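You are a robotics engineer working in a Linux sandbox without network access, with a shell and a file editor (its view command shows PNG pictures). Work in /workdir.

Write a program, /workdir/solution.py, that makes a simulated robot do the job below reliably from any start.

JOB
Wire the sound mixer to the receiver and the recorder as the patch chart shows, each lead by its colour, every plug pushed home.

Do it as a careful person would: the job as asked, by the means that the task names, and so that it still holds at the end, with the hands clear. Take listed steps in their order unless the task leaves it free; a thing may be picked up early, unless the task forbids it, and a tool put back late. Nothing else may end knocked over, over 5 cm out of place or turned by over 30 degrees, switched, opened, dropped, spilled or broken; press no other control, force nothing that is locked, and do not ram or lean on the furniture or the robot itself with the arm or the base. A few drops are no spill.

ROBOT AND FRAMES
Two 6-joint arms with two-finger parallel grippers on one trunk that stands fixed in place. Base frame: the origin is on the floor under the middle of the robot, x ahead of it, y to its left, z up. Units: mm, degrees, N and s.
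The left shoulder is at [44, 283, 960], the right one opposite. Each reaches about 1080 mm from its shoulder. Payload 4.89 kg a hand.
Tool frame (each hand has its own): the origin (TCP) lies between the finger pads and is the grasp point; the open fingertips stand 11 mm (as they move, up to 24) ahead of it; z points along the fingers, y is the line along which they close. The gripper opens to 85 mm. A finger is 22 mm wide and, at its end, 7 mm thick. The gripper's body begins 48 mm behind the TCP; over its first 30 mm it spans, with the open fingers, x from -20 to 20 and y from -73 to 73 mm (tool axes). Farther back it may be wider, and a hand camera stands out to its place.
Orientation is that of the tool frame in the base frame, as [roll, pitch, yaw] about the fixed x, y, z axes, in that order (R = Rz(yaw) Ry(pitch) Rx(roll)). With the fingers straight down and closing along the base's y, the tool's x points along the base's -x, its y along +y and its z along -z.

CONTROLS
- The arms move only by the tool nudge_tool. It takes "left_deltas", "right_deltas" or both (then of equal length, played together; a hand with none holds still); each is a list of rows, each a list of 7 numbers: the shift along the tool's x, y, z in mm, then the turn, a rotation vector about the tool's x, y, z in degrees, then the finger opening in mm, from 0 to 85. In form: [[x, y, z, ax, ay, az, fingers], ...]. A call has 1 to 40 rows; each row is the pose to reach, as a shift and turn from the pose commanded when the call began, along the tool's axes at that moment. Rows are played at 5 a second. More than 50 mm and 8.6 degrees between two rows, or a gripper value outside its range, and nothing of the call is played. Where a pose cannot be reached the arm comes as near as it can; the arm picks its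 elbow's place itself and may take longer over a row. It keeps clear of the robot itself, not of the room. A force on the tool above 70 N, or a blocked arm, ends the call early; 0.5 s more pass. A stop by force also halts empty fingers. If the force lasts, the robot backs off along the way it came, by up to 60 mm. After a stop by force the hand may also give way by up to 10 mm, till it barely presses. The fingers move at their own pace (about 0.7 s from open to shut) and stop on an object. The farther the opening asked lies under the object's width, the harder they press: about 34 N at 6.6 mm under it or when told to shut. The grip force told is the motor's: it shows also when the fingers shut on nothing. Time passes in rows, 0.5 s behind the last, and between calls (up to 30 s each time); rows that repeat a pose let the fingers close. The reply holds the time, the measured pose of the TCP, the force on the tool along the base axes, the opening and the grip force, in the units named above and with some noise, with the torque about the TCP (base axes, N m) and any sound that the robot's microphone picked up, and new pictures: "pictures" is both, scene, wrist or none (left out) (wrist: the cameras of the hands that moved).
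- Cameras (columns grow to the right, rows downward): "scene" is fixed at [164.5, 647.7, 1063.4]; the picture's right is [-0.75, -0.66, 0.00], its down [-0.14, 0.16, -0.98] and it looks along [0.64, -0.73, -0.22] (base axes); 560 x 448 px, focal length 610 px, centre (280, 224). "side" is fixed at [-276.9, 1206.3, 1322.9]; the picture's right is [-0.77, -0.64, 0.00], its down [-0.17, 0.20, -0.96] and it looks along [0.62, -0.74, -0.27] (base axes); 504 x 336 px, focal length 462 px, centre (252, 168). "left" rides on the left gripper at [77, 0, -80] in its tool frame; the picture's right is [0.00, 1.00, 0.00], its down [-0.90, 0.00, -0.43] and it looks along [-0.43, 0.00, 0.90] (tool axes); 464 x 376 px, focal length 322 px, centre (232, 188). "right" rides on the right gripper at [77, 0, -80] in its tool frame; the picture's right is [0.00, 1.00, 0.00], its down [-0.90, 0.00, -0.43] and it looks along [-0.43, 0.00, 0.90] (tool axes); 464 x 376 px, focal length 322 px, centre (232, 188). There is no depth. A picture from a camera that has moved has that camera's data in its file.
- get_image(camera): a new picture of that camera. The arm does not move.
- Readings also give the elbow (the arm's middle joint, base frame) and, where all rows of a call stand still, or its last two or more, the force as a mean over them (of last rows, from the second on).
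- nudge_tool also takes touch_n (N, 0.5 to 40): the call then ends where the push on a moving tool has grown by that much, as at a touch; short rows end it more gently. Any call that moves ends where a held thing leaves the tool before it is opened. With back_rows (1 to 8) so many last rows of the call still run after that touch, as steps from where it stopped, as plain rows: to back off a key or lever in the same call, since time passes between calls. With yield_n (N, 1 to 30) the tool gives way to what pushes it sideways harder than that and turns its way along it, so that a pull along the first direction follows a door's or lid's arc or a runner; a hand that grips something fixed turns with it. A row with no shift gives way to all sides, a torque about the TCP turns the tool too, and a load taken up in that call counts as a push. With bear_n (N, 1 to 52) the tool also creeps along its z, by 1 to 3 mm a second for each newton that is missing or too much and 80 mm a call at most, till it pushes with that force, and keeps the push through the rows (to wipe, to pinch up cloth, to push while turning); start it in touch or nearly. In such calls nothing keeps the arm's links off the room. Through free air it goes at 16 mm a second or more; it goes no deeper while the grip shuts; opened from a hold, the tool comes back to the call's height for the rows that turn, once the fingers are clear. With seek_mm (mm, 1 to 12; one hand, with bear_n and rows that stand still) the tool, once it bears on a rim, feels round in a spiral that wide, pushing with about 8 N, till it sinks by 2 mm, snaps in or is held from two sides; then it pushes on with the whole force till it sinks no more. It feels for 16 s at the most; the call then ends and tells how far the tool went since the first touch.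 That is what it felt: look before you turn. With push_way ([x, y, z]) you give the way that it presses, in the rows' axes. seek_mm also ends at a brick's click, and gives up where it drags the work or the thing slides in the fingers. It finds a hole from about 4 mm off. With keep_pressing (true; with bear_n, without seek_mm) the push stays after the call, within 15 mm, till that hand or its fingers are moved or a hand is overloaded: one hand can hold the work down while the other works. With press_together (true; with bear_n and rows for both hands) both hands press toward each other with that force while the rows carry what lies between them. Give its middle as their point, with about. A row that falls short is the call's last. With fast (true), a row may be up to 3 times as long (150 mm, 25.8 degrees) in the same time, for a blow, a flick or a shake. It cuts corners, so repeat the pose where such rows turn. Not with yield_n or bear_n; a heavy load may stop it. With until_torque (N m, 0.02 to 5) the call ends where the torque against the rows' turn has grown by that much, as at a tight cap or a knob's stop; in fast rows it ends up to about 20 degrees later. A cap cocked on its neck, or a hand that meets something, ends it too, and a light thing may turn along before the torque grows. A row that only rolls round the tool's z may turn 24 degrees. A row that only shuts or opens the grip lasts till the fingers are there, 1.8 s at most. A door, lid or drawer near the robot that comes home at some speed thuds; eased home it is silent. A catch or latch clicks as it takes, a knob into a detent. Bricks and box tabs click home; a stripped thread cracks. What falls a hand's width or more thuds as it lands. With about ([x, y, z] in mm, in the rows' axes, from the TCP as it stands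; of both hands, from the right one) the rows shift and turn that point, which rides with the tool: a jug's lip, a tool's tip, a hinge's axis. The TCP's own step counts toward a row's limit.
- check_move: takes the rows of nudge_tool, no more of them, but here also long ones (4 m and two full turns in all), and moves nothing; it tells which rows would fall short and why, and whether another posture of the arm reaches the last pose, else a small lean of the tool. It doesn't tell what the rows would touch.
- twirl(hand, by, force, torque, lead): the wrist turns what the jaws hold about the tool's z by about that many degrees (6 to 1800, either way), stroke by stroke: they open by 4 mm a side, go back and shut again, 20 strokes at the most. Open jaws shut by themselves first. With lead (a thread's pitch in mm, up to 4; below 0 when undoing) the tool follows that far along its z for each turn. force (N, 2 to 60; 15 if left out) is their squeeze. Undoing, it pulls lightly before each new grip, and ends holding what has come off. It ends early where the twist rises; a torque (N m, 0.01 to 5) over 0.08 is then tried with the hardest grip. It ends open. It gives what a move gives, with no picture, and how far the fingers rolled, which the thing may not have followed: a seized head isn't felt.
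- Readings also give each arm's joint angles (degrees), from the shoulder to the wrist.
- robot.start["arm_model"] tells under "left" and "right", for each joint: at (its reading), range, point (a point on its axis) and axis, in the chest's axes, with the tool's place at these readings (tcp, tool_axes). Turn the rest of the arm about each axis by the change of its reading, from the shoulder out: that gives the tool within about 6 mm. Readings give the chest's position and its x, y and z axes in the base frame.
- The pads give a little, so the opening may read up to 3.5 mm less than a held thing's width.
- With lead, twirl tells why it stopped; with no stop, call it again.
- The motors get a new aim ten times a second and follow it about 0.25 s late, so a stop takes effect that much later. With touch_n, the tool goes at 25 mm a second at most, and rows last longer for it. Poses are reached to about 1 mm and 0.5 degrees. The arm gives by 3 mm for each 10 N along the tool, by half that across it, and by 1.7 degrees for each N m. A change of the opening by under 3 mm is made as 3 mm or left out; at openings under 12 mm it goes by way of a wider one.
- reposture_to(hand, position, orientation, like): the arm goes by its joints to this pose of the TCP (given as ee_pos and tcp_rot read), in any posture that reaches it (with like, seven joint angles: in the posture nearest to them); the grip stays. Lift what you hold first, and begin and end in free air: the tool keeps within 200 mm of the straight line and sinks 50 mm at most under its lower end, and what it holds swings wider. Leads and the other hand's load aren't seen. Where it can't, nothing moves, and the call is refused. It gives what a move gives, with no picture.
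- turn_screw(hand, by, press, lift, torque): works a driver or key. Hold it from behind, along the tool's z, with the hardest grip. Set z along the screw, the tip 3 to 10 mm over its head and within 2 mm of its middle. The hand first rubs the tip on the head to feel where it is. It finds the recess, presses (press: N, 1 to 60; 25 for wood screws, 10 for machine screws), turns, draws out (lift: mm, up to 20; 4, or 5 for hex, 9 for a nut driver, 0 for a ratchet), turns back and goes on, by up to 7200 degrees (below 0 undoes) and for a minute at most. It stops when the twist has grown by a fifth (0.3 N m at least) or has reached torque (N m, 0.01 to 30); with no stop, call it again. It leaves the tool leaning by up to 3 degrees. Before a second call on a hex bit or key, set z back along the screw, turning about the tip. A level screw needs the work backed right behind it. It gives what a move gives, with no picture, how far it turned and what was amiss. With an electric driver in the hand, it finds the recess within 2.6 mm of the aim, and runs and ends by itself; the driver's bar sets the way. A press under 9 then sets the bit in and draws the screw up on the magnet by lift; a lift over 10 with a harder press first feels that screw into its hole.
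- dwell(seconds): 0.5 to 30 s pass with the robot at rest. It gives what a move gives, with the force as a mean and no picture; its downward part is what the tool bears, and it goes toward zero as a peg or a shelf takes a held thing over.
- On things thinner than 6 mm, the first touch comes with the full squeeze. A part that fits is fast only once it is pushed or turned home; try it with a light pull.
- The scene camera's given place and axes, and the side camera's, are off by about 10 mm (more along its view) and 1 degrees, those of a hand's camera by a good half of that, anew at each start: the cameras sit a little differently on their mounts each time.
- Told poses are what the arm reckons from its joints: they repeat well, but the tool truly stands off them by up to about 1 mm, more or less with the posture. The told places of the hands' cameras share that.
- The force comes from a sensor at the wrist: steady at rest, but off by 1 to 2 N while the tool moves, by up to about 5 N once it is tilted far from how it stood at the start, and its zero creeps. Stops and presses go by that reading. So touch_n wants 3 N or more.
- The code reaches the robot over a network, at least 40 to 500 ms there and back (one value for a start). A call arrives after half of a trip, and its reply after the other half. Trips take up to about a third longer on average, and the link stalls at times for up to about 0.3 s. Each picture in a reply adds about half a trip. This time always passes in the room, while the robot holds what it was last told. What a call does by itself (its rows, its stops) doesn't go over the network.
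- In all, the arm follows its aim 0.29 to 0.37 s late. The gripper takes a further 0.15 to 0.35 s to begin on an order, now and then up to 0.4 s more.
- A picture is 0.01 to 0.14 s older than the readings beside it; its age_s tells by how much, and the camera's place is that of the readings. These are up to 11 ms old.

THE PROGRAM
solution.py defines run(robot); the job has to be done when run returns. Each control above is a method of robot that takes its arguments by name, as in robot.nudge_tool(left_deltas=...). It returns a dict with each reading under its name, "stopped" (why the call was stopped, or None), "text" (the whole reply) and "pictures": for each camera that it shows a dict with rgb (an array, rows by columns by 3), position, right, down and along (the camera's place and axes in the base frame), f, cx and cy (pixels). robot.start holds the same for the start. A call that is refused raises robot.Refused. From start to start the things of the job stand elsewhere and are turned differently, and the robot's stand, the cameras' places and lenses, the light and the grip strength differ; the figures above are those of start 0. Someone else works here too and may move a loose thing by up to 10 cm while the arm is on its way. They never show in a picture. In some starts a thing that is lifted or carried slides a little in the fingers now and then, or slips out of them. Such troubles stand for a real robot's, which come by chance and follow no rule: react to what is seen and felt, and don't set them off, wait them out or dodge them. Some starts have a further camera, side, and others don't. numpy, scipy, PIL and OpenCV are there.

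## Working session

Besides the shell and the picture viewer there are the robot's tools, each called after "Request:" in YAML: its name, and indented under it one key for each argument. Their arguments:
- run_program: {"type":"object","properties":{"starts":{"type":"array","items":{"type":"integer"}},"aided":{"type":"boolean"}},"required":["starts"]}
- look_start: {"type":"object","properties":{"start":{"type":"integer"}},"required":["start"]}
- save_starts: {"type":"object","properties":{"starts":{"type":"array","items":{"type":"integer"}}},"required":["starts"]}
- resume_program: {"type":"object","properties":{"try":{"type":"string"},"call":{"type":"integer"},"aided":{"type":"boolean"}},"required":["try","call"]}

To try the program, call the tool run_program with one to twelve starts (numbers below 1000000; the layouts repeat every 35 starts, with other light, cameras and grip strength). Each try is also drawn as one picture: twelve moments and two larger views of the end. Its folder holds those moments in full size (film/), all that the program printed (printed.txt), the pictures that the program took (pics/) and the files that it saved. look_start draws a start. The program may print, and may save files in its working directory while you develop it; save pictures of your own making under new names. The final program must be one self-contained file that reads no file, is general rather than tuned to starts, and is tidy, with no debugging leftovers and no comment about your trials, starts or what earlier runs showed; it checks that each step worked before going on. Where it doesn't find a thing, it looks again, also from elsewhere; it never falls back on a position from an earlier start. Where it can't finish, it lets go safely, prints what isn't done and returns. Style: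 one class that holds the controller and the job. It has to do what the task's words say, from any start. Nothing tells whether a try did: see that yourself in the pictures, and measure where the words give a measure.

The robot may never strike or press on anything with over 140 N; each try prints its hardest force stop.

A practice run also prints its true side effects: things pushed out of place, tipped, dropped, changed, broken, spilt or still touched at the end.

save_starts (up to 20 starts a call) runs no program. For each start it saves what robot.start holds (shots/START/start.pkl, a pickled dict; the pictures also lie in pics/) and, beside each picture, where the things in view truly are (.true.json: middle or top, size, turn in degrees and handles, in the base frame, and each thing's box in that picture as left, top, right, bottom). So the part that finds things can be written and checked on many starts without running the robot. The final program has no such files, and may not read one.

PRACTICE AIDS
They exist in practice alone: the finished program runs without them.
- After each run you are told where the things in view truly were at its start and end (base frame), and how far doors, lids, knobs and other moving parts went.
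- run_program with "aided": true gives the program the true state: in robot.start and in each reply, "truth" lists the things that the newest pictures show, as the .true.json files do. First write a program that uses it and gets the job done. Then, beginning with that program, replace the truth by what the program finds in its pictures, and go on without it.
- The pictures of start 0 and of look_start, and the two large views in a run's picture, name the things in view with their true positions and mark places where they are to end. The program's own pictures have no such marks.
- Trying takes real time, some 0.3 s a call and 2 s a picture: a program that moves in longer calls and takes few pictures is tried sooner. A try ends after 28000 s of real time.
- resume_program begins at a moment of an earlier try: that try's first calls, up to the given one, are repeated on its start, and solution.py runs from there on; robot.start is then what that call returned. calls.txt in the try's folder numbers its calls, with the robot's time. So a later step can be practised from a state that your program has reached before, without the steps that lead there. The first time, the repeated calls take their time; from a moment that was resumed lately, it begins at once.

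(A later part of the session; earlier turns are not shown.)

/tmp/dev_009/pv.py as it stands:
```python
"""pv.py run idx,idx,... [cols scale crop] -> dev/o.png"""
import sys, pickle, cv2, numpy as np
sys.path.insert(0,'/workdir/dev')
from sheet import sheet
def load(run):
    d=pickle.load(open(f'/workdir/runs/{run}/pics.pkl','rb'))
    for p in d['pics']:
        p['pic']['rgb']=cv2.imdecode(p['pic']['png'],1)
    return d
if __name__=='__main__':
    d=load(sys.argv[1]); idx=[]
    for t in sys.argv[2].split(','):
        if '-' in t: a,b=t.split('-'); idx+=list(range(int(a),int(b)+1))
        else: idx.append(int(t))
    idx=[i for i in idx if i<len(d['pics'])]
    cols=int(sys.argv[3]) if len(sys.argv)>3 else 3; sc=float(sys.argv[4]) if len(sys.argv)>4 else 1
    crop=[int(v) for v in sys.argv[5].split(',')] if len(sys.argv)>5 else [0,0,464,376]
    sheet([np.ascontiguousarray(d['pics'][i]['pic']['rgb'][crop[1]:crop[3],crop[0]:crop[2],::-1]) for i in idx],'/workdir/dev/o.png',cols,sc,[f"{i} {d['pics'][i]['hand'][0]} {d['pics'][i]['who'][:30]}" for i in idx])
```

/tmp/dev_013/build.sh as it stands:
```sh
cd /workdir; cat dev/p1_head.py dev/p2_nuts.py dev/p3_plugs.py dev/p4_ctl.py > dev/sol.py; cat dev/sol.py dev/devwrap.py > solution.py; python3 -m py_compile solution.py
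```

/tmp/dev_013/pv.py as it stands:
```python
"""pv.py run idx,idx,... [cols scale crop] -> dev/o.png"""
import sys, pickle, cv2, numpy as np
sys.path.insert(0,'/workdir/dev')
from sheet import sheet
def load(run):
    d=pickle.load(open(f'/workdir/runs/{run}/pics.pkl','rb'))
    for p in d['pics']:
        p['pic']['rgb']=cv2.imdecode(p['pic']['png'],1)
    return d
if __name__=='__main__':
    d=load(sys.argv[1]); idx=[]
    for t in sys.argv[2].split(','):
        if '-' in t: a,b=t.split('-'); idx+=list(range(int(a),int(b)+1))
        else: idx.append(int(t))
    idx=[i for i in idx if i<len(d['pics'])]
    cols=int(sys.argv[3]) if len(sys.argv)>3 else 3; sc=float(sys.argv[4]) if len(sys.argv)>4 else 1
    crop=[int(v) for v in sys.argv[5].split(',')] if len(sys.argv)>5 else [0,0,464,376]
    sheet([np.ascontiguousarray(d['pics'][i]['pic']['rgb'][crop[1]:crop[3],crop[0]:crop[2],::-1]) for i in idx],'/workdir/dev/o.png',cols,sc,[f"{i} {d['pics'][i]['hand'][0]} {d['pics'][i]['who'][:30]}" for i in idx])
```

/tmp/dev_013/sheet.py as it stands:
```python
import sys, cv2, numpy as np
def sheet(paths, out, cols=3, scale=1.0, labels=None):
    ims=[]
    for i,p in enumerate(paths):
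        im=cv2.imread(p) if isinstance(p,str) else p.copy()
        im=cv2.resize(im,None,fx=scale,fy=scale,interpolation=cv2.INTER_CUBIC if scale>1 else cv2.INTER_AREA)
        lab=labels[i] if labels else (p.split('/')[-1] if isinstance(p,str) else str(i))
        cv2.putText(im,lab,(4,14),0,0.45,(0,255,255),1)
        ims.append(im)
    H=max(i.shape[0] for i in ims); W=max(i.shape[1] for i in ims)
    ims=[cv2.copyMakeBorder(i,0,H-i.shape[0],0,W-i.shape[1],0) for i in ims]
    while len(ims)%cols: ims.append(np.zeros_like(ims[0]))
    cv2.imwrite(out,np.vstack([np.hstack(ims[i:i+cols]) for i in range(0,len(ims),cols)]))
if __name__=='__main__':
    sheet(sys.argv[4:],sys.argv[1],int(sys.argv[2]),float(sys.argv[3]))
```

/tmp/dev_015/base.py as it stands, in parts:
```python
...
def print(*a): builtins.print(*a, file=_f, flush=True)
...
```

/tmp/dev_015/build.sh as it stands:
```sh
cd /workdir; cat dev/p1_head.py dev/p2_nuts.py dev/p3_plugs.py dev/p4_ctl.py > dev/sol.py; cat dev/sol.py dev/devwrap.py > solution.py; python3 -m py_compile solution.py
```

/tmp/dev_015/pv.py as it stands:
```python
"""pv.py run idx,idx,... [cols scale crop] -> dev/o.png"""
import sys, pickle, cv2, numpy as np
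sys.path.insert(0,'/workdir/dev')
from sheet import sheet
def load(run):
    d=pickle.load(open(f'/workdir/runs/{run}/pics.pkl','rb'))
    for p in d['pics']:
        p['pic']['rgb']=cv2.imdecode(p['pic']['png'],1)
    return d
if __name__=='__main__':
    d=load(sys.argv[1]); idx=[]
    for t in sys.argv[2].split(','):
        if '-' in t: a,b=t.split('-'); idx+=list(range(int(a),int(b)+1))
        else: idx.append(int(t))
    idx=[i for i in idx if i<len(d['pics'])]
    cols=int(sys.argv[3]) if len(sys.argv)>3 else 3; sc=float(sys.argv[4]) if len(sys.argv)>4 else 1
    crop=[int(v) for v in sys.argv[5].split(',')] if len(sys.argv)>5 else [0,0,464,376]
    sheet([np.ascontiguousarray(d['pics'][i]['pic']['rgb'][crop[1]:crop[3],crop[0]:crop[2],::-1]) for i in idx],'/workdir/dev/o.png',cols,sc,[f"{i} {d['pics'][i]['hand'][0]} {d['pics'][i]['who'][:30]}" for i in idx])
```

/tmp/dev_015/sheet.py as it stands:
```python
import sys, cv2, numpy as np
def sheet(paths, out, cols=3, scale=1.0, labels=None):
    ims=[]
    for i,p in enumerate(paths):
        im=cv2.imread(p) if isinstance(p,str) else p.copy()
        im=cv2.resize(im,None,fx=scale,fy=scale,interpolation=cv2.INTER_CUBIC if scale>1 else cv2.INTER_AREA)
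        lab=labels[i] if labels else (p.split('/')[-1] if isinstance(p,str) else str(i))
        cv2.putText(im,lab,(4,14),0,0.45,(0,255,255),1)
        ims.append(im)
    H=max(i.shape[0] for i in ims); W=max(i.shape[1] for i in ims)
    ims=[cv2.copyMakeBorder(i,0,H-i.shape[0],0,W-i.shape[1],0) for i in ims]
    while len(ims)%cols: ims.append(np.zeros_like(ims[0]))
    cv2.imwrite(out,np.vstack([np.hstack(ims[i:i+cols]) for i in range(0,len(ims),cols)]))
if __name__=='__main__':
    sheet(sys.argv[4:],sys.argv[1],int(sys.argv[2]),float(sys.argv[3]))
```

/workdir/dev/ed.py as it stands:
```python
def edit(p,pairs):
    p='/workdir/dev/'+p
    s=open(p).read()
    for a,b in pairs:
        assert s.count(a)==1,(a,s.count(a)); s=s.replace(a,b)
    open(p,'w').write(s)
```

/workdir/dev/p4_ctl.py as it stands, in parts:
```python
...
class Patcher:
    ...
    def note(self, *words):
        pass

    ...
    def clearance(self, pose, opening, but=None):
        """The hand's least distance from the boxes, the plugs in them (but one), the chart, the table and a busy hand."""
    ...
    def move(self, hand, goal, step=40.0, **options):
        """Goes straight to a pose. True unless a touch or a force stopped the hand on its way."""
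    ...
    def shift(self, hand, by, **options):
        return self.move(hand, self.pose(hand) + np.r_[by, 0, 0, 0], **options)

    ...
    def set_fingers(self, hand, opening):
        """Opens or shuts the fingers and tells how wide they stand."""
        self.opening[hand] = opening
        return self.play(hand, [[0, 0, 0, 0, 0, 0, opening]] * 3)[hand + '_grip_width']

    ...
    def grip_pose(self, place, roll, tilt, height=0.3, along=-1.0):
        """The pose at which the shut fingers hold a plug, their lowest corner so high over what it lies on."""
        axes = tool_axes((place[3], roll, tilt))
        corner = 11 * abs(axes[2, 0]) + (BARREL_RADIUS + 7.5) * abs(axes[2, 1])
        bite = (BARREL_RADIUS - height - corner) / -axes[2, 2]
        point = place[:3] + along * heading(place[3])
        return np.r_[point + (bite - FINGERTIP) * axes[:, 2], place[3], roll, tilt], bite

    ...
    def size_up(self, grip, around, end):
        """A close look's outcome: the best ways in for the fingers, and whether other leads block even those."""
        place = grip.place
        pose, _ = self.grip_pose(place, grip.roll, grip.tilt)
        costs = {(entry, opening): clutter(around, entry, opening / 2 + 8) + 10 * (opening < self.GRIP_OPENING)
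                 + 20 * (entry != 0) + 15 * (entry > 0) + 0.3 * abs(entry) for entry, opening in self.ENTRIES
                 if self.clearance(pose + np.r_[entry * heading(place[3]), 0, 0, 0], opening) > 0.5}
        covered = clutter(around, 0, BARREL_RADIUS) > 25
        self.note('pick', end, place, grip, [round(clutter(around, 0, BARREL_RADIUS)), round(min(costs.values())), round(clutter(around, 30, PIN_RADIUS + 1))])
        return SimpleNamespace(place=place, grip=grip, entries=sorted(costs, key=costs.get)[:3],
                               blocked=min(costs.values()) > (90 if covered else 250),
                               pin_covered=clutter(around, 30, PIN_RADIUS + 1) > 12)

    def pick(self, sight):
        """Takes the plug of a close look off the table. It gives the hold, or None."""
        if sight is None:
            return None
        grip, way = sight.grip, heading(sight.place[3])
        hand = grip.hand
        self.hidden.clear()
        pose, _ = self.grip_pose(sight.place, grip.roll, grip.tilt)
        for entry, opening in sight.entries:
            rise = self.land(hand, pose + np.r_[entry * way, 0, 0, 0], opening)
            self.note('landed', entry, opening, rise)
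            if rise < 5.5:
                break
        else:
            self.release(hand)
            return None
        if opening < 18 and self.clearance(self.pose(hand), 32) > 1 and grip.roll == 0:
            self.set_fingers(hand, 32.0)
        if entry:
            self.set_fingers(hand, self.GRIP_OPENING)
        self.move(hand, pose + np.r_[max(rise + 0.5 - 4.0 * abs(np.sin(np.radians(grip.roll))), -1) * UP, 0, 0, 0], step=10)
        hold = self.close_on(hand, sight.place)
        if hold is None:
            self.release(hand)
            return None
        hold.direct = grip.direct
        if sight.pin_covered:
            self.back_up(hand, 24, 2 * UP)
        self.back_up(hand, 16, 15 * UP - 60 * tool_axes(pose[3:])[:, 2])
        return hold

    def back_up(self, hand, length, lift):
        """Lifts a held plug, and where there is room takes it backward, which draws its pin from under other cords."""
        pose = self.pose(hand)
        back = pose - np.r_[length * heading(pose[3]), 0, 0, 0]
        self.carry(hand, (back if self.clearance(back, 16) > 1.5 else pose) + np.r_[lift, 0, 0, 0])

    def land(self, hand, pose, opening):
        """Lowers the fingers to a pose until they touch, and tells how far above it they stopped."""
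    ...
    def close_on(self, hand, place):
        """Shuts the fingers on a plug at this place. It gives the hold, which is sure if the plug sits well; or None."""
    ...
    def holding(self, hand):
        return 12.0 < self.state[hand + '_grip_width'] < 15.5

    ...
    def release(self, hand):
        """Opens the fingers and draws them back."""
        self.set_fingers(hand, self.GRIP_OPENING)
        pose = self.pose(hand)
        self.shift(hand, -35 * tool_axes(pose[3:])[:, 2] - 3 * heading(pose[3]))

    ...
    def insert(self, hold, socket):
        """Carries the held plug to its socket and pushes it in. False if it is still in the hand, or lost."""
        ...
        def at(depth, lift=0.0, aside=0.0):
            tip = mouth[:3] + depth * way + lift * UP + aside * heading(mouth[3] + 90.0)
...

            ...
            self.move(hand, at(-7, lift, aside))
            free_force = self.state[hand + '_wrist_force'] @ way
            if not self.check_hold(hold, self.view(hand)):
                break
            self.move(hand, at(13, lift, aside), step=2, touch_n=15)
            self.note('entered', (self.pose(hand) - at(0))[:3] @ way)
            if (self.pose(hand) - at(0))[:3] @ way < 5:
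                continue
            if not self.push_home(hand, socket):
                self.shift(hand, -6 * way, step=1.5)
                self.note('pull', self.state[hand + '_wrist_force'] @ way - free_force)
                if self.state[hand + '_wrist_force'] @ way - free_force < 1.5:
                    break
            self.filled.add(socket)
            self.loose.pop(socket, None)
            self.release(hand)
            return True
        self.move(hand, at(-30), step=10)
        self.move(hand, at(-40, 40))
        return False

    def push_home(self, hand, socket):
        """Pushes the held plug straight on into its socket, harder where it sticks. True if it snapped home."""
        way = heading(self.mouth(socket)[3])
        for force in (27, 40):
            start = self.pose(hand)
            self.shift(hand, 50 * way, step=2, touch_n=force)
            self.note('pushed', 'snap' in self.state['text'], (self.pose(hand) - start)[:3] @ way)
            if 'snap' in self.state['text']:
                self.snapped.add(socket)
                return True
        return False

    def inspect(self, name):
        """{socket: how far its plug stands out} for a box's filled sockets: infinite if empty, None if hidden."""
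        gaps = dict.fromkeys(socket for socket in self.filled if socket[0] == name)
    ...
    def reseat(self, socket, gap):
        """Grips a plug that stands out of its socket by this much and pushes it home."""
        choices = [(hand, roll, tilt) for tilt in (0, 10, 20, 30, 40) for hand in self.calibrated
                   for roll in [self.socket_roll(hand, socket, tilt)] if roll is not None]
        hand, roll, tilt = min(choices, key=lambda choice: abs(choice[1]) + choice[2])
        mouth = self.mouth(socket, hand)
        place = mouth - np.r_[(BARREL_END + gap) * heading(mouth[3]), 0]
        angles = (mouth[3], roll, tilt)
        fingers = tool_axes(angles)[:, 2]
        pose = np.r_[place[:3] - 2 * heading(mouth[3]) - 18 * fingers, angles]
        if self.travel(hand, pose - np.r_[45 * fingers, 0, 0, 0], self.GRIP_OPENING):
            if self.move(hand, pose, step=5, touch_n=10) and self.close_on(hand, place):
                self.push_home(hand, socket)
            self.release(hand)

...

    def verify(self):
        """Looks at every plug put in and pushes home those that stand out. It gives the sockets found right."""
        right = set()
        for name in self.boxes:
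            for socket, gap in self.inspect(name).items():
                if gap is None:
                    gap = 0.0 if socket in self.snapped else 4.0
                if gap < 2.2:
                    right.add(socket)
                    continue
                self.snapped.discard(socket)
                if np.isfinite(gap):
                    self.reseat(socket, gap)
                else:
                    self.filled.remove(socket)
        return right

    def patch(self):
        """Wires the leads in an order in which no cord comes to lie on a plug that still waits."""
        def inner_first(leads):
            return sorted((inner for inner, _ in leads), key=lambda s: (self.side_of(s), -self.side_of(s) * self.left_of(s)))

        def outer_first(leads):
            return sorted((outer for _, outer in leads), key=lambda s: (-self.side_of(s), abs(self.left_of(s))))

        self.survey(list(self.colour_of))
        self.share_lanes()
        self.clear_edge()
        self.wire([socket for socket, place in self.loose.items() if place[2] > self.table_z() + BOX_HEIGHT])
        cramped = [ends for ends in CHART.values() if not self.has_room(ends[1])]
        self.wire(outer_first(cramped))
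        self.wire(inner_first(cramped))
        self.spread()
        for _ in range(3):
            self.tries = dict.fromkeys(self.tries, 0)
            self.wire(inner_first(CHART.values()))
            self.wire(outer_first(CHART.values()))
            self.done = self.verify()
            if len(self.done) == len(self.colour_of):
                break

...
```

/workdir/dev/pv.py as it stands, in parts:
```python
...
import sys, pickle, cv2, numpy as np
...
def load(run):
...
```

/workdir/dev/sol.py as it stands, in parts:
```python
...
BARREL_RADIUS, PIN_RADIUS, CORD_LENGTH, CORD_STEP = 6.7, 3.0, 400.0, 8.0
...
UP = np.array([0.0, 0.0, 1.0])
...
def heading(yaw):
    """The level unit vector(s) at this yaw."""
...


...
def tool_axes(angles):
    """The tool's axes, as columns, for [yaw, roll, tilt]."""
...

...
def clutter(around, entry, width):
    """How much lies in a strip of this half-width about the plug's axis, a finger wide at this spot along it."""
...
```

```bash
cd /workdir && grep -n -A26 "^232 " runs/023_start214/log.txt | cut -c1-250; python3 dev/pv.py 023_start214 59-64 3 1; grep -h -B1 "# pushed False" runs/01[2-6]*/log.txt runs/023*/log.txt | grep push_home | cut -c1-200 | head -50
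```

```text
298:232 550.7 l view<close_on<pick [749.4  88.6 771.4 -85.1   9.6   0.1] F [ 0.5 -0.4  1.2] w 12.9  PIC60 
299-# closed -0.5999999999999996 namespace(hand='left', middle=array([-0.5, -0. , 24.6]), roll=np.float64(9.599985239986736), tilt=np.float64(0.1014202829783244), taken_at=array([753.3,  88.4, 747.1, -85. ]))
300-233 554.8 l carry<back_up<pick [737.6 104.3 844.8 -85.1   9.6   0.1] F [ 0.3 -0.2 -1.4] w 12.3   
301-234 559.3 l carry<insert<connect [697.7 106.1 884.3   3.    0.4  40.1] F [ 1.6 -0.6 -2. ] w 12.3   
302-235 560.4 l view<insert<connect [697.8 106.  884.3   2.9   0.4  40.1] F [ 1.1 -0.3 -1.7] w 12.3  PIC61 
303-# hold 0.20000000000000018
304-# box mixer [803.9  12.7   3.2] 0.73
305-236 562.7 l insert<connect<wire [727.3 108.2 829.5   3.4  -0.2   0. ] F [-0.7  0.3  0.2] w 12.3   
306-237 564.6 l insert<connect<wire [739.9 109.1 805.6   3.4  -0.2   0. ] F [-0.3  0.1  0. ] w 12.3   
307-238 565.8 l insert<connect<wire [746.3 109.8 804.8   2.9   0.1   0.4] F [ 0.   0.2 -0.6] w 12.3   
308-239 566.9 l view<insert<connect [746.3 109.8 804.9   2.9   0.1   0.4] F [-0.2  0.  -0.3] w 12.3  PIC62 
309-# hold -0.7999999999999998
310-240 570.1 l insert<connect<wire [765.4 110.4 805.    3.5   0.2   0.3] F [-3.5  0.6  0.3] w 12.3   
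311-# entered 12.019511029679101
312-241 574.2 l push_home<insert [792.4 113.  810.6   2.9   0.3  -0.1] F [2.3 2.3 8.8] w 0.0 TOUCH  
313-# pushed False 27.103786915030224
314-242 576.3 l push_home<insert [796.5 113.2 810.7   3.4   0.5  -0.3] F [-1.6  1.   2.8] w 0.0 STOP stopped in row 6 (left hand): the held thing left the tool; the commanded pose is now the measured one  
315-# pushed False 4.104750156004101
316-243 578.3 l insert<connect [793.  112.8 810.9   3.5   0.5  -0.3] F [0.5 0.6 0.3] w 0.0 STOP stopped in row 4 (left hand): the held thing left the tool; the commanded pose is now the measured one  
317-# pull 0.5218071040128909
318-244 580.6 l insert<connect<wire [723.9 108.4 804.7   3.4   0.    0.3] F [ 0.2 -0.5  0.2] w 0.0   
319-245 582.0 l insert<connect<wire [713.5 108.1 844.7   2.9  -0.    0.3] F [ 0.2  0.  -0.5] w 0.0   
320-246 583.9 l set_fingers<release<connect<wire [713.6 108.  844.9   2.9  -0.    0.2] F [ 0.   0.1 -0.5] w 21.9   
321-247 585.0 l release<connect [710.2 107.8 880.5   2.9  -0.    0.3] F [-0.4 -0.5 -0.9] w 21.9   
322-248 589.1 l travel<look [ 735.9   38.9  865.1 -109.7   -0.4  -11.8] F [0.3 0.2 0.1] w 85.2   
323-249 591.5 l travel<look [ 735.7   39.9  827.1 -110.1    0.2  -12. ] F [ 0.3 -0.1  0.4] w 85.2   
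324-250 592.6 l view<look<close_up [ 735.6   39.9  827.1 -110.1    0.2  -12. ] F [ 0.3 -0.1  0.4] w 85.2  PIC63 
417 902.6 r push_home<insert [ 847.1 -369.6  796.1   -3.3   -0.8   -1. ] F [-1.  -0.8  0.8] w 14.3 TOUCH  
418 904.7 r push_home<insert [ 847.2 -369.6  796.1   -2.9   -0.7   -1.2] F [-4.5 -2.1  2.9] w 14.3 TOUCH  
374 831.1 r push_home<insert [ 406.4 -697.7  796.6  -49.9   -0.5   -0.9] F [-4.1 -0.8  0.2] w 13.3 TOUCH  
375 835.2 r push_home<insert [ 415.4 -711.5  795.7  -48.4   -0.4   -1.4] F [-2.9  3.7  3.3] w 13.6 TOUCH  
251 612.2 r push_home<insert [772.4 -39.8 801.8   0.6  -0.4  -0.7] F [-4.4  1.7  2.1] w 13.6 TOUCH  
425 1076.9 r push_home<insert [ 825.6 -191.5  796.2    2.3    0.1   -1.3] F [-2.4  1.4  0.1] w 14.1 TOUCH  
356 912.0 l push_home<insert [847.2 219.7 796.    2.5   0.7  -1.3] F [-2.5  0.   0. ] w 14.0 TOUCH  
357 914.3 l push_home<insert [847.2 219.8 796.1   2.3   0.4  -1.5] F [-6.9  1.   2.2] w 14.0 TOUCH  
411 1051.2 r push_home<insert [ 846.7 -373.7  795.1   -3.3   -0.6   -1.1] F [-0.1 -0.9  2.3] w 14.3 TOUCH  
412 1053.7 r push_home<insert [ 846.9 -373.7  795.    -2.7   -0.4   -1.3] F [-6.2 -1.3  3.9] w 14.0 TOUCH  
390 879.4 r push_home<insert [ 797.1 -248.8  795.9   -2.8    0.1   -1.5] F [-3.  -1.2 -0.7] w 13.9 TOUCH  
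391 881.7 r push_home<insert [ 797.2 -248.9  795.9   -2.2    0.3   -1.7] F [-4.9 -2.4 -0.3] w 13.9 TOUCH  
337 820.6 r push_home<insert [850.  -34.7 810.   -0.1   0.   -0.3] F [-6.1 -1.1  1.6] w 0.0 TOUCH  
338 822.8 r push_home<insert [850.  -34.7 810.2  -0.1  -0.1  -0.9] F [-5.8 -0.9  2.5] w 0.0 TOUCH  
634 1345.4 r push_home<insert [ 797.1 -241.9  795.8   -2.3   -0.2   -1. ] F [-3.9 -2.  -1.5] w 14.0 TOUCH  
635 1347.7 r push_home<insert [ 797.2 -241.8  795.9   -2.3   -0.5   -0.8] F [-4.7 -2.4  0. ] w 14.0 TOUCH  
391 842.7 r push_home<insert [ 847.  -270.9  797.1   -4.6   -0.7   -0.7] F [-0.5  0.3  1.2] w 14.5 TOUCH  
392 844.8 r push_home<insert [ 847.1 -270.8  797.1   -4.    -0.5   -0.9] F [-2.  -1.7  2.8] w 14.5 TOUCH  
335 821.2 l push_home<insert [844.  -31.  798.    0.1  -7.5  -1. ] F [-4.2 -2.2  1.1] w 13.9 TOUCH  
336 823.6 l push_home<insert [846.  -31.3 797.7   0.1  -7.2  -2.6] F [-6.7  1.4  4.5] w 13.9 TOUCH  
523 1244.1 r push_home<insert [ 811.5 -303.   798.5    1.4    0.     0.1] F [-3.  -0.1  0.3] w 13.3 TOUCH  
524 1246.4 r push_home<insert [ 813.1 -302.7  797.7    1.3   -0.1   -1.7] F [-1.7  0.3  0.3] w 13.3 TOUCH  
765 1761.9 r push_home<reseat [842.1 -33.8 798.2   0.   -0.2  -0.8] F [-2.1 -1.3  0.4] w 13.9 TOUCH  
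766 1764.6 r push_home<reseat [846.  -33.7 797.6   0.   -0.3  -2.1] F [-8.4 -3.5  2.8] w 13.6 TOUCH  
783 1800.3 r push_home<reseat [841.9 -33.9 797.5   0.4  -0.4  -0.8] F [-4.8  0.2  0.5] w 13.6 TOUCH  
784 1803.1 r push_home<reseat [846.3 -33.9 796.8   0.3  -0.3  -2.7] F [-5.  -0.7  1.8] w 13.6 TOUCH  
801 1837.4 r push_home<reseat [841.9 -33.8 798.4   0.   -0.3  -0.9] F [-1.4  0.7  0.5] w 13.6 TOUCH  
802 1839.7 r push_home<reseat [843.8 -33.9 797.8  -0.1  -0.6  -2.4] F [-1.4  0.7  1.8] w 13.6 TOUCH  
311 647.2 l push_home<insert [827.1 209.2 796.    0.3   0.   -1.1] F [ 0.9  0.2 -2.8] w 13.9 TOUCH  
283 622.0 l push_home<insert [834.8  10.3 795.3   1.3   0.1  -0.3] F [-3.6  2.3 -2. ] w 14.0 TOUCH  
284 624.1 l push_home<insert [835.   10.2 795.1   1.5   0.1   0. ] F [-6.5  0.2  0. ] w 14.0 TOUCH  
363 831.8 l push_home<insert [798.  254.4 797.5  -3.    0.   -0.9] F [-1.5 -0.2  0.6] w 13.6 TOUCH  
364 834.0 l push_home<insert [798.2 254.4 797.5  -2.4   0.3  -1.1] F [-3.8 -1.5  2.4] w 13.3 TOUCH  
464 1056.0 r push_home<insert [ 795.7 -218.3  796.7   -4.    -0.6   -0.9] F [-0.5 -2.8  0.2] w 13.6 TOUCH  
465 1058.5 r push_home<insert [ 797.6 -219.8  797.1   -2.6   -0.7   -1.1] F [-3.8 -1.7  3.6] w 13.6 TOUCH  
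254 576.7 l push_home<insert [767.3 433.6 802.2  48.7   0.5  -1.3] F [-24.2 -12.9   2.7] w 13.6   
255 579.2 l push_home<insert [767.4 433.9 802.1  47.5   0.4  -1.4] F [-6.2 -3.9  4.5] w 13.6 STOP stopped in row 9 (left hand): the force on the tool passed its limit at 71 N (the readings are from af
241 574.2 l push_home<insert [792.4 113.  810.6   2.9   0.3  -0.1] F [2.3 2.3 8.8] w 0.0 TOUCH  
242 576.3 l push_home<insert [796.5 113.2 810.7   3.4   0.5  -0.3] F [-1.6  1.   2.8] w 0.0 STOP stopped in row 6 (left hand): the held thing left the tool; the commanded pose is now the measured one 
317 668.6 r push_home<insert [ 798.9 -312.   797.   -43.1    0.4   -0.7] F [ 2.6  4.3 -1.6] w 13.7 TOUCH  
```

View /workdir/dev/o.png

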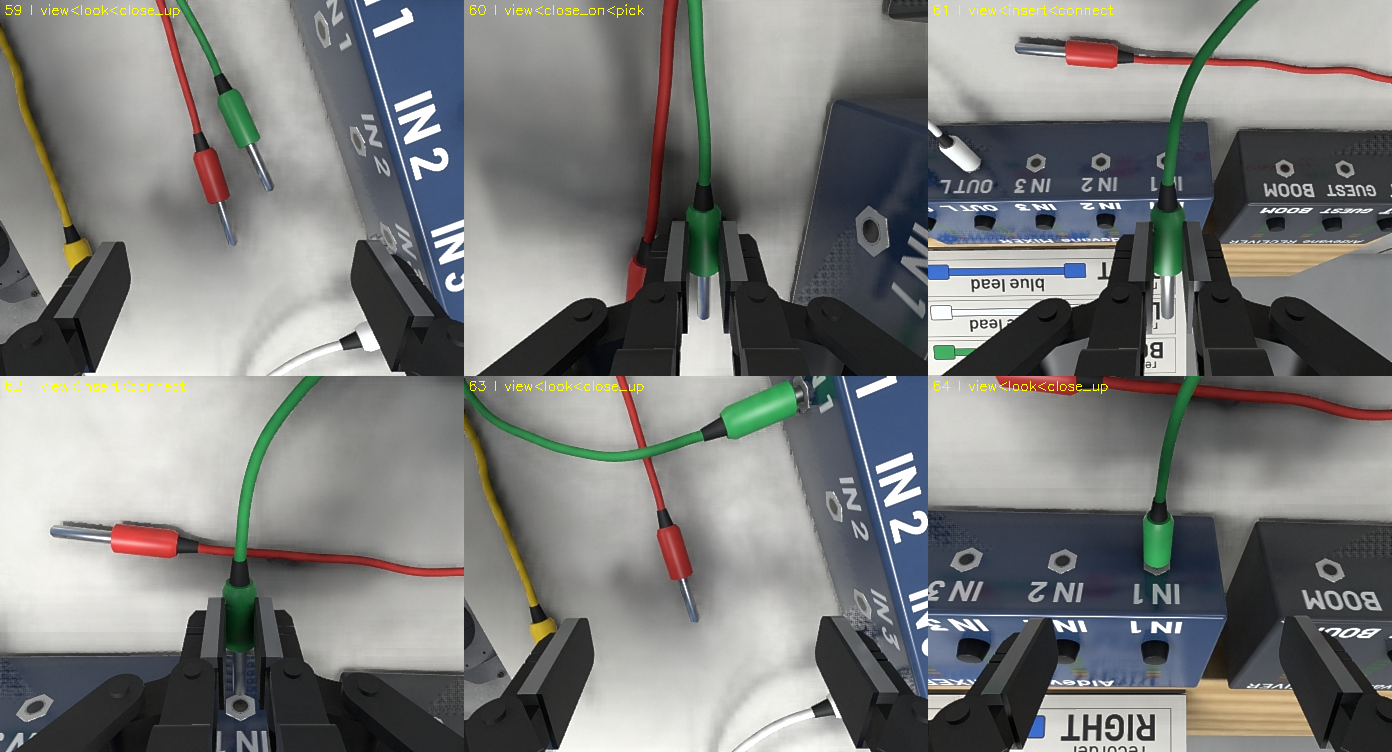

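```bash
cd /workdir && cat > dev/grips.py <<'E'
import re,glob,sys,collections
import numpy as np
rows=[]
for f in sorted(sum([glob.glob(f'runs/{p}*/log.txt') for p in sys.argv[1:]],[])):
    cur=None
    for l in open(f):
        if l.startswith('# pick'):
            cur=dict(f=f.split('/')[1],ev=[],lands=[],clut=re.findall(r'\[([\d, ]+)\]\s*$',l)); rows.append(cur)
        elif cur is None: continue
        elif l.startswith('# landed'): cur['lands'].append([float(v) for v in l.split()[2:]])
        elif l.startswith('# closed') and 'bite' not in cur:
            m=re.search(r'middle=array\(\[([^\]]+)\]\), roll=np.float64\(([^)]+)\), tilt=np.float64\(([^)]+)',l)
            cur['bite']=24.2-float(m.group(1).split(',')[2]); cur['roll']=float(m.group(2)); cur['tilt']=float(m.group(3)); cur['slide']=l.split()[2]
        elif l.startswith('# hold'):
            v=l.split()[2]; 
            if v=='None' or abs(float(v))>=1.5: cur['ev'].append('H')
        elif l.startswith('# pushed'): cur['ev'].append(l.split()[2][0])
        elif l.startswith('# gaps'): cur=None
        elif 'held thing left' in l: cur['ev'].append('L')
        elif l[:1].isdigit() and 'insert' in l: cur['ins']=1
st=collections.defaultdict(collections.Counter)
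for r in rows:
    if 'bite' in r and r.get('ins'):
        rise=r['lands'][-1][2]
        k=('rise',np.digitize(rise,[1,2.5,3.5,4.5]),'tilt',int(r['tilt']>5),'roll',int(abs(r['roll'])>7))
        st[k][''.join(r['ev'])]+=1
for k in sorted(st): print(k,dict(st[k]))
st=collections.defaultdict(collections.Counter)
for r in rows:
    for e,o,rise in r['lands']: st[(e,o)][int(np.digitize(rise,[1.5,5.5]))]+=1
for k in sorted(st): print(k,dict(st[k]))
E
python3 dev/grips.py 012 013 014 015 016 023
```

```text
('rise', np.int64(0), 'tilt', 0, 'roll', 0) {'T': 596, 'FF': 12, 'FT': 3, 'LH': 4, 'H': 21, '': 4}
('rise', np.int64(0), 'tilt', 0, 'roll', 1) {'T': 47}
('rise', np.int64(0), 'tilt', 1, 'roll', 0) {'T': 8, 'H': 6, 'LH': 1}
('rise', np.int64(0), 'tilt', 1, 'roll', 1) {'T': 2}
('rise', np.int64(1), 'tilt', 0, 'roll', 0) {'T': 13, 'H': 1}
('rise', np.int64(1), 'tilt', 0, 'roll', 1) {'FF': 1}
('rise', np.int64(2), 'tilt', 0, 'roll', 0) {'FT': 1, 'T': 10, 'LH': 1, 'H': 1}
('rise', np.int64(3), 'tilt', 0, 'roll', 0) {'T': 11, 'FFL': 1, 'H': 2, '': 1}
('rise', np.int64(3), 'tilt', 0, 'roll', 1) {'FLFL': 1}
('rise', np.int64(4), 'tilt', 0, 'roll', 0) {'T': 1, 'LH': 1}
(-54.0, 12.0) {0: 10, 2: 3, 1: 7}
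(-40.0, 12.0) {0: 19, 1: 4}
(-24.0, 18.0) {0: 14, 1: 3, 2: 2}
(-12.0, 18.0) {0: 3, 2: 4}
(0.0, 18.0) {1: 22, 0: 15, 2: 12}
(0.0, 22.0) {0: 1015, 1: 13, 2: 14}
(12.0, 18.0) {0: 2, 1: 1}
(30.0, 12.0) {0: 8, 1: 3, 2: 1}
```

```bash
cd /workdir && for f in runs/01[2-6]*/log.txt runs/023*/log.txt; do grep -q "# pull" $f && echo $f $(grep "# pull" $f | awk '{printf "%.1f ", $3}') $(grep "# gaps" $f | head -3 | grep -o "'[A-Z][A-Z 0-9]*'): [^,}]*" | sed 's/np.float64//' | awk -F': ' '{v=$2; gsub(/[()]/,"",v); if (v=="None" || v+0>0.9 || v=="inf") printf "%s=%s ", $1, substr(v,1,4)}'); done; grep -h "# entered" runs/01[2-6]*/log.txt runs/023*/log.txt | awk '{printf "%d\n", $3}' | sort -n | uniq -c
```

```text
runs/012_start10/log.txt 7.7 'RIGHT')=8.59
runs/012_start13/log.txt 5.4 'RIGHT')=11.0
runs/012_start6/log.txt 5.2 5.1 'HOST')=12.3 'RIGHT')=11.8
runs/013_start58/log.txt 5.4 'RIGHT')=11.5
runs/014_start43/log.txt 1.9 'IN 3')=6.79
runs/014_start51/log.txt 4.7 'RIGHT')=10.7
runs/014_start59/log.txt 6.0 'RIGHT')=10.2
runs/015_start78/log.txt 13.8 0.4 'IN 3')=4.19
runs/016_start111/log.txt 0.5
runs/016_start96/log.txt 4.2 8.3 'BOOM')=13.2 'RIGHT')=6.59
runs/023_start211/log.txt 7.5 'IN 1')=11.2
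runs/023_start214/log.txt 0.5
      1 -3
      1 4
      1 6
      5 10
    443 11
    257 12
      1 13
```

```bash
cd /workdir && cp -r dev /tmp/dev_023 2>/dev/null; python3 - <<'E'
import sys; sys.path.insert(0,'dev')
from ed import edit
edit('p4_ctl.py',[
('''        covered = clutter(around, 0, BARREL_RADIUS) > 25
''','''        best, *others = sorted(costs, key=costs.get)
        covered = clutter(around, 0, BARREL_RADIUS) > 25
'''),
('''        return SimpleNamespace(place=place, grip=grip, entries=sorted(costs, key=costs.get)[:3],
                               blocked=min(costs.values()) > (90 if covered else 250),
''','''        return SimpleNamespace(place=place, grip=grip, entries=[best, *[way for way in others if abs(way[0]) > 20][:2]],
                               blocked=costs[best] > (90 if covered else 250),
'''),
('''        for entry, opening in sight.entries:
            rise = self.land(hand, pose + np.r_[entry * way, 0, 0, 0], opening)
            self.note('landed', entry, opening, rise)
            if rise < 5.5:
                break
        else:
            self.release(hand)
            return None
        if opening < 18 and self.clearance(self.pose(hand), 32) > 1 and grip.roll == 0:
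            self.set_fingers(hand, 32.0)
        if entry:
            self.set_fingers(hand, self.GRIP_OPENING)
        self.move(hand, pose + np.r_[max(rise + 0.5 - 4.0 * abs(np.sin(np.radians(grip.roll))), -1) * UP, 0, 0, 0], step=10)
        hold = self.close_on(hand, sight.place)
        if hold is None:
            self.release(hand)
            return None
        hold.direct = grip.direct
        if sight.pin_covered:
            self.back_up(hand, 24, 2 * UP)
        self.back_up(hand, 16, 15 * UP - 60 * tool_axes(pose[3:])[:, 2])
        return hold
''','''        if self.straddle(hand, pose, sight.entries) and (hold := self.close_on(hand, sight.place)):
            hold.direct = sight.grip.direct
            if sight.pin_covered:
                self.back_up(hand, 24, 2 * UP)
            self.back_up(hand, 16, 15 * UP - 60 * tool_axes(pose[3:])[:, 2])
            if self.state[hand + '_grip_width'] > 2:
                return hold
        self.release(hand)
        return None

    def straddle(self, hand, pose, entries):
        """Brings the open fingers down round a plug, by the entry at which they sink deepest. True if deep enough."""
        def enter(along, opening):
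            rise = self.land(hand, pose + np.r_[along * heading(pose[3]), 0, 0, 0], opening)
            self.note('landed', along, opening, rise)
            return rise

        rises = {}
        for entry in entries:
            rise = rises[entry] = enter(*entry)
            if rise < 2.5:
                break
        deepest = min(rises, key=rises.get)
        if rises[deepest] < min(rise - 1, 5.5):
            entry, rise = deepest, enter(*deepest)
        if rise >= 5.5:
            return False
        along, opening = entry
        if opening < 18 and self.clearance(self.pose(hand), 32) > 1 and pose[4] == 0:
            self.set_fingers(hand, 32.0)
        if along:
            self.set_fingers(hand, self.GRIP_OPENING)
        lift = max(rise + 0.5 - 4.0 * abs(np.sin(np.radians(pose[4]))), -1)
        return self.move(hand, pose + np.r_[lift * UP, 0, 0, 0], step=10)
'''),
('''        grip, way = sight.grip, heading(sight.place[3])
        hand = grip.hand
        self.hidden.clear()
        pose, _ = self.grip_pose(sight.place, grip.roll, grip.tilt)
''','''        hand = sight.grip.hand
        self.hidden.clear()
        pose, _ = self.grip_pose(sight.place, sight.grip.roll, sight.grip.tilt)
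'''),
('''            if not self.push_home(hand, socket):
                self.shift''','''            snapped = self.push_home(hand, socket)
            if not snapped and self.holding(hand):
                self.shift'''),
('''            self.release(hand)
            return True
        self.move(hand, at(-30), step=10)''','''            self.release(hand)
            if not snapped:
                self.verify(name)
            return True
        self.move(hand, at(-30), step=10)'''),
('''            self.shift(hand, 50 * way, step=2, touch_n=force)
''','''            bearing_now = max(-(self.state[hand + '_wrist_force'] @ way), 5.0) - 5.0
            self.shift(hand, 50 * way, step=2, touch_n=max(force - bearing_now, 5.0))
'''),
('''                self.snapped.add(socket)
                return True
        return False
''','''                self.snapped.add(socket)
                return True
            if not self.holding(hand):
                break
        return False
'''),
('''                self.push_home(hand, socket)
            self.release(hand)

    # ---''','''                self.push_home(hand, socket)
            elif self.state[hand + '_grip_width'] < 2:
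                self.filled.remove(socket)
            self.release(hand)

    def verify(self, name):
        """Looks at the plugs put in a box and pushes home those that stand out. It gives the sockets found right."""
        right = set()
        for socket, gap in self.inspect(name).items():
            if gap is None:
                gap = 0.0 if socket in self.snapped else 4.0
            if gap < 2.2:
                right.add(socket)
                continue
            self.snapped.discard(socket)
            if np.isfinite(gap):
                self.reseat(socket, gap)
            else:
                self.filled.remove(socket)
        return right

    # ---'''),
('''    def verify(self):
        """Looks at every plug put in and pushes home those that stand out. It gives the sockets found right."""
        right = set()
        for name in self.boxes:
            for socket, gap in self.inspect(name).items():
                if gap is None:
                    gap = 0.0 if socket in self.snapped else 4.0
                if gap < 2.2:
                    right.add(socket)
                    continue
                self.snapped.discard(socket)
                if np.isfinite(gap):
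                    self.reseat(socket, gap)
                else:
                    self.filled.remove(socket)
        return right

''',''),
('''            self.done = self.verify()
''','''            self.done = {socket for name in self.boxes for socket in self.verify(name)}
'''),
])
E
grep -n "def inspect" -A26 dev/p4_ctl.py | head -5; bash dev/build.sh; grep -n "'landed'\|landed" dev/lg.py | head
```

```text
730:    def inspect(self, name):
731-        """{socket: how far its plug stands out} for a box's filled sockets: infinite if empty, None if hidden."""
732-        gaps = dict.fromkeys(socket for socket in self.filled if socket[0] == name)
733-        for distance, roll, tilt in ((250, 0, 28), (230, 15, 22), (230, -15, 22), (280, 0, 40)):
734-            unseen = [socket for socket, gap in gaps.items() if gap is None]
```

```bash
cd /workdir && python3 - <<'E'
import sys; sys.path.insert(0,'dev')
from ed import edit
edit('p4_ctl.py',[
('''        if rises[deepest] < min(rise - 1, 5.5):
''','''        if deepest != entry and rises[deepest] < 5.5:
'''),
('''        hand, roll, tilt = min(choices, key=lambda choice: abs(choice[1]) + choice[2])
''','''        if not choices:
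            return
        hand, roll, tilt = min(choices, key=lambda choice: abs(choice[1]) + choice[2])
'''),
])
E
bash dev/build.sh
```

```text
(no output)
```

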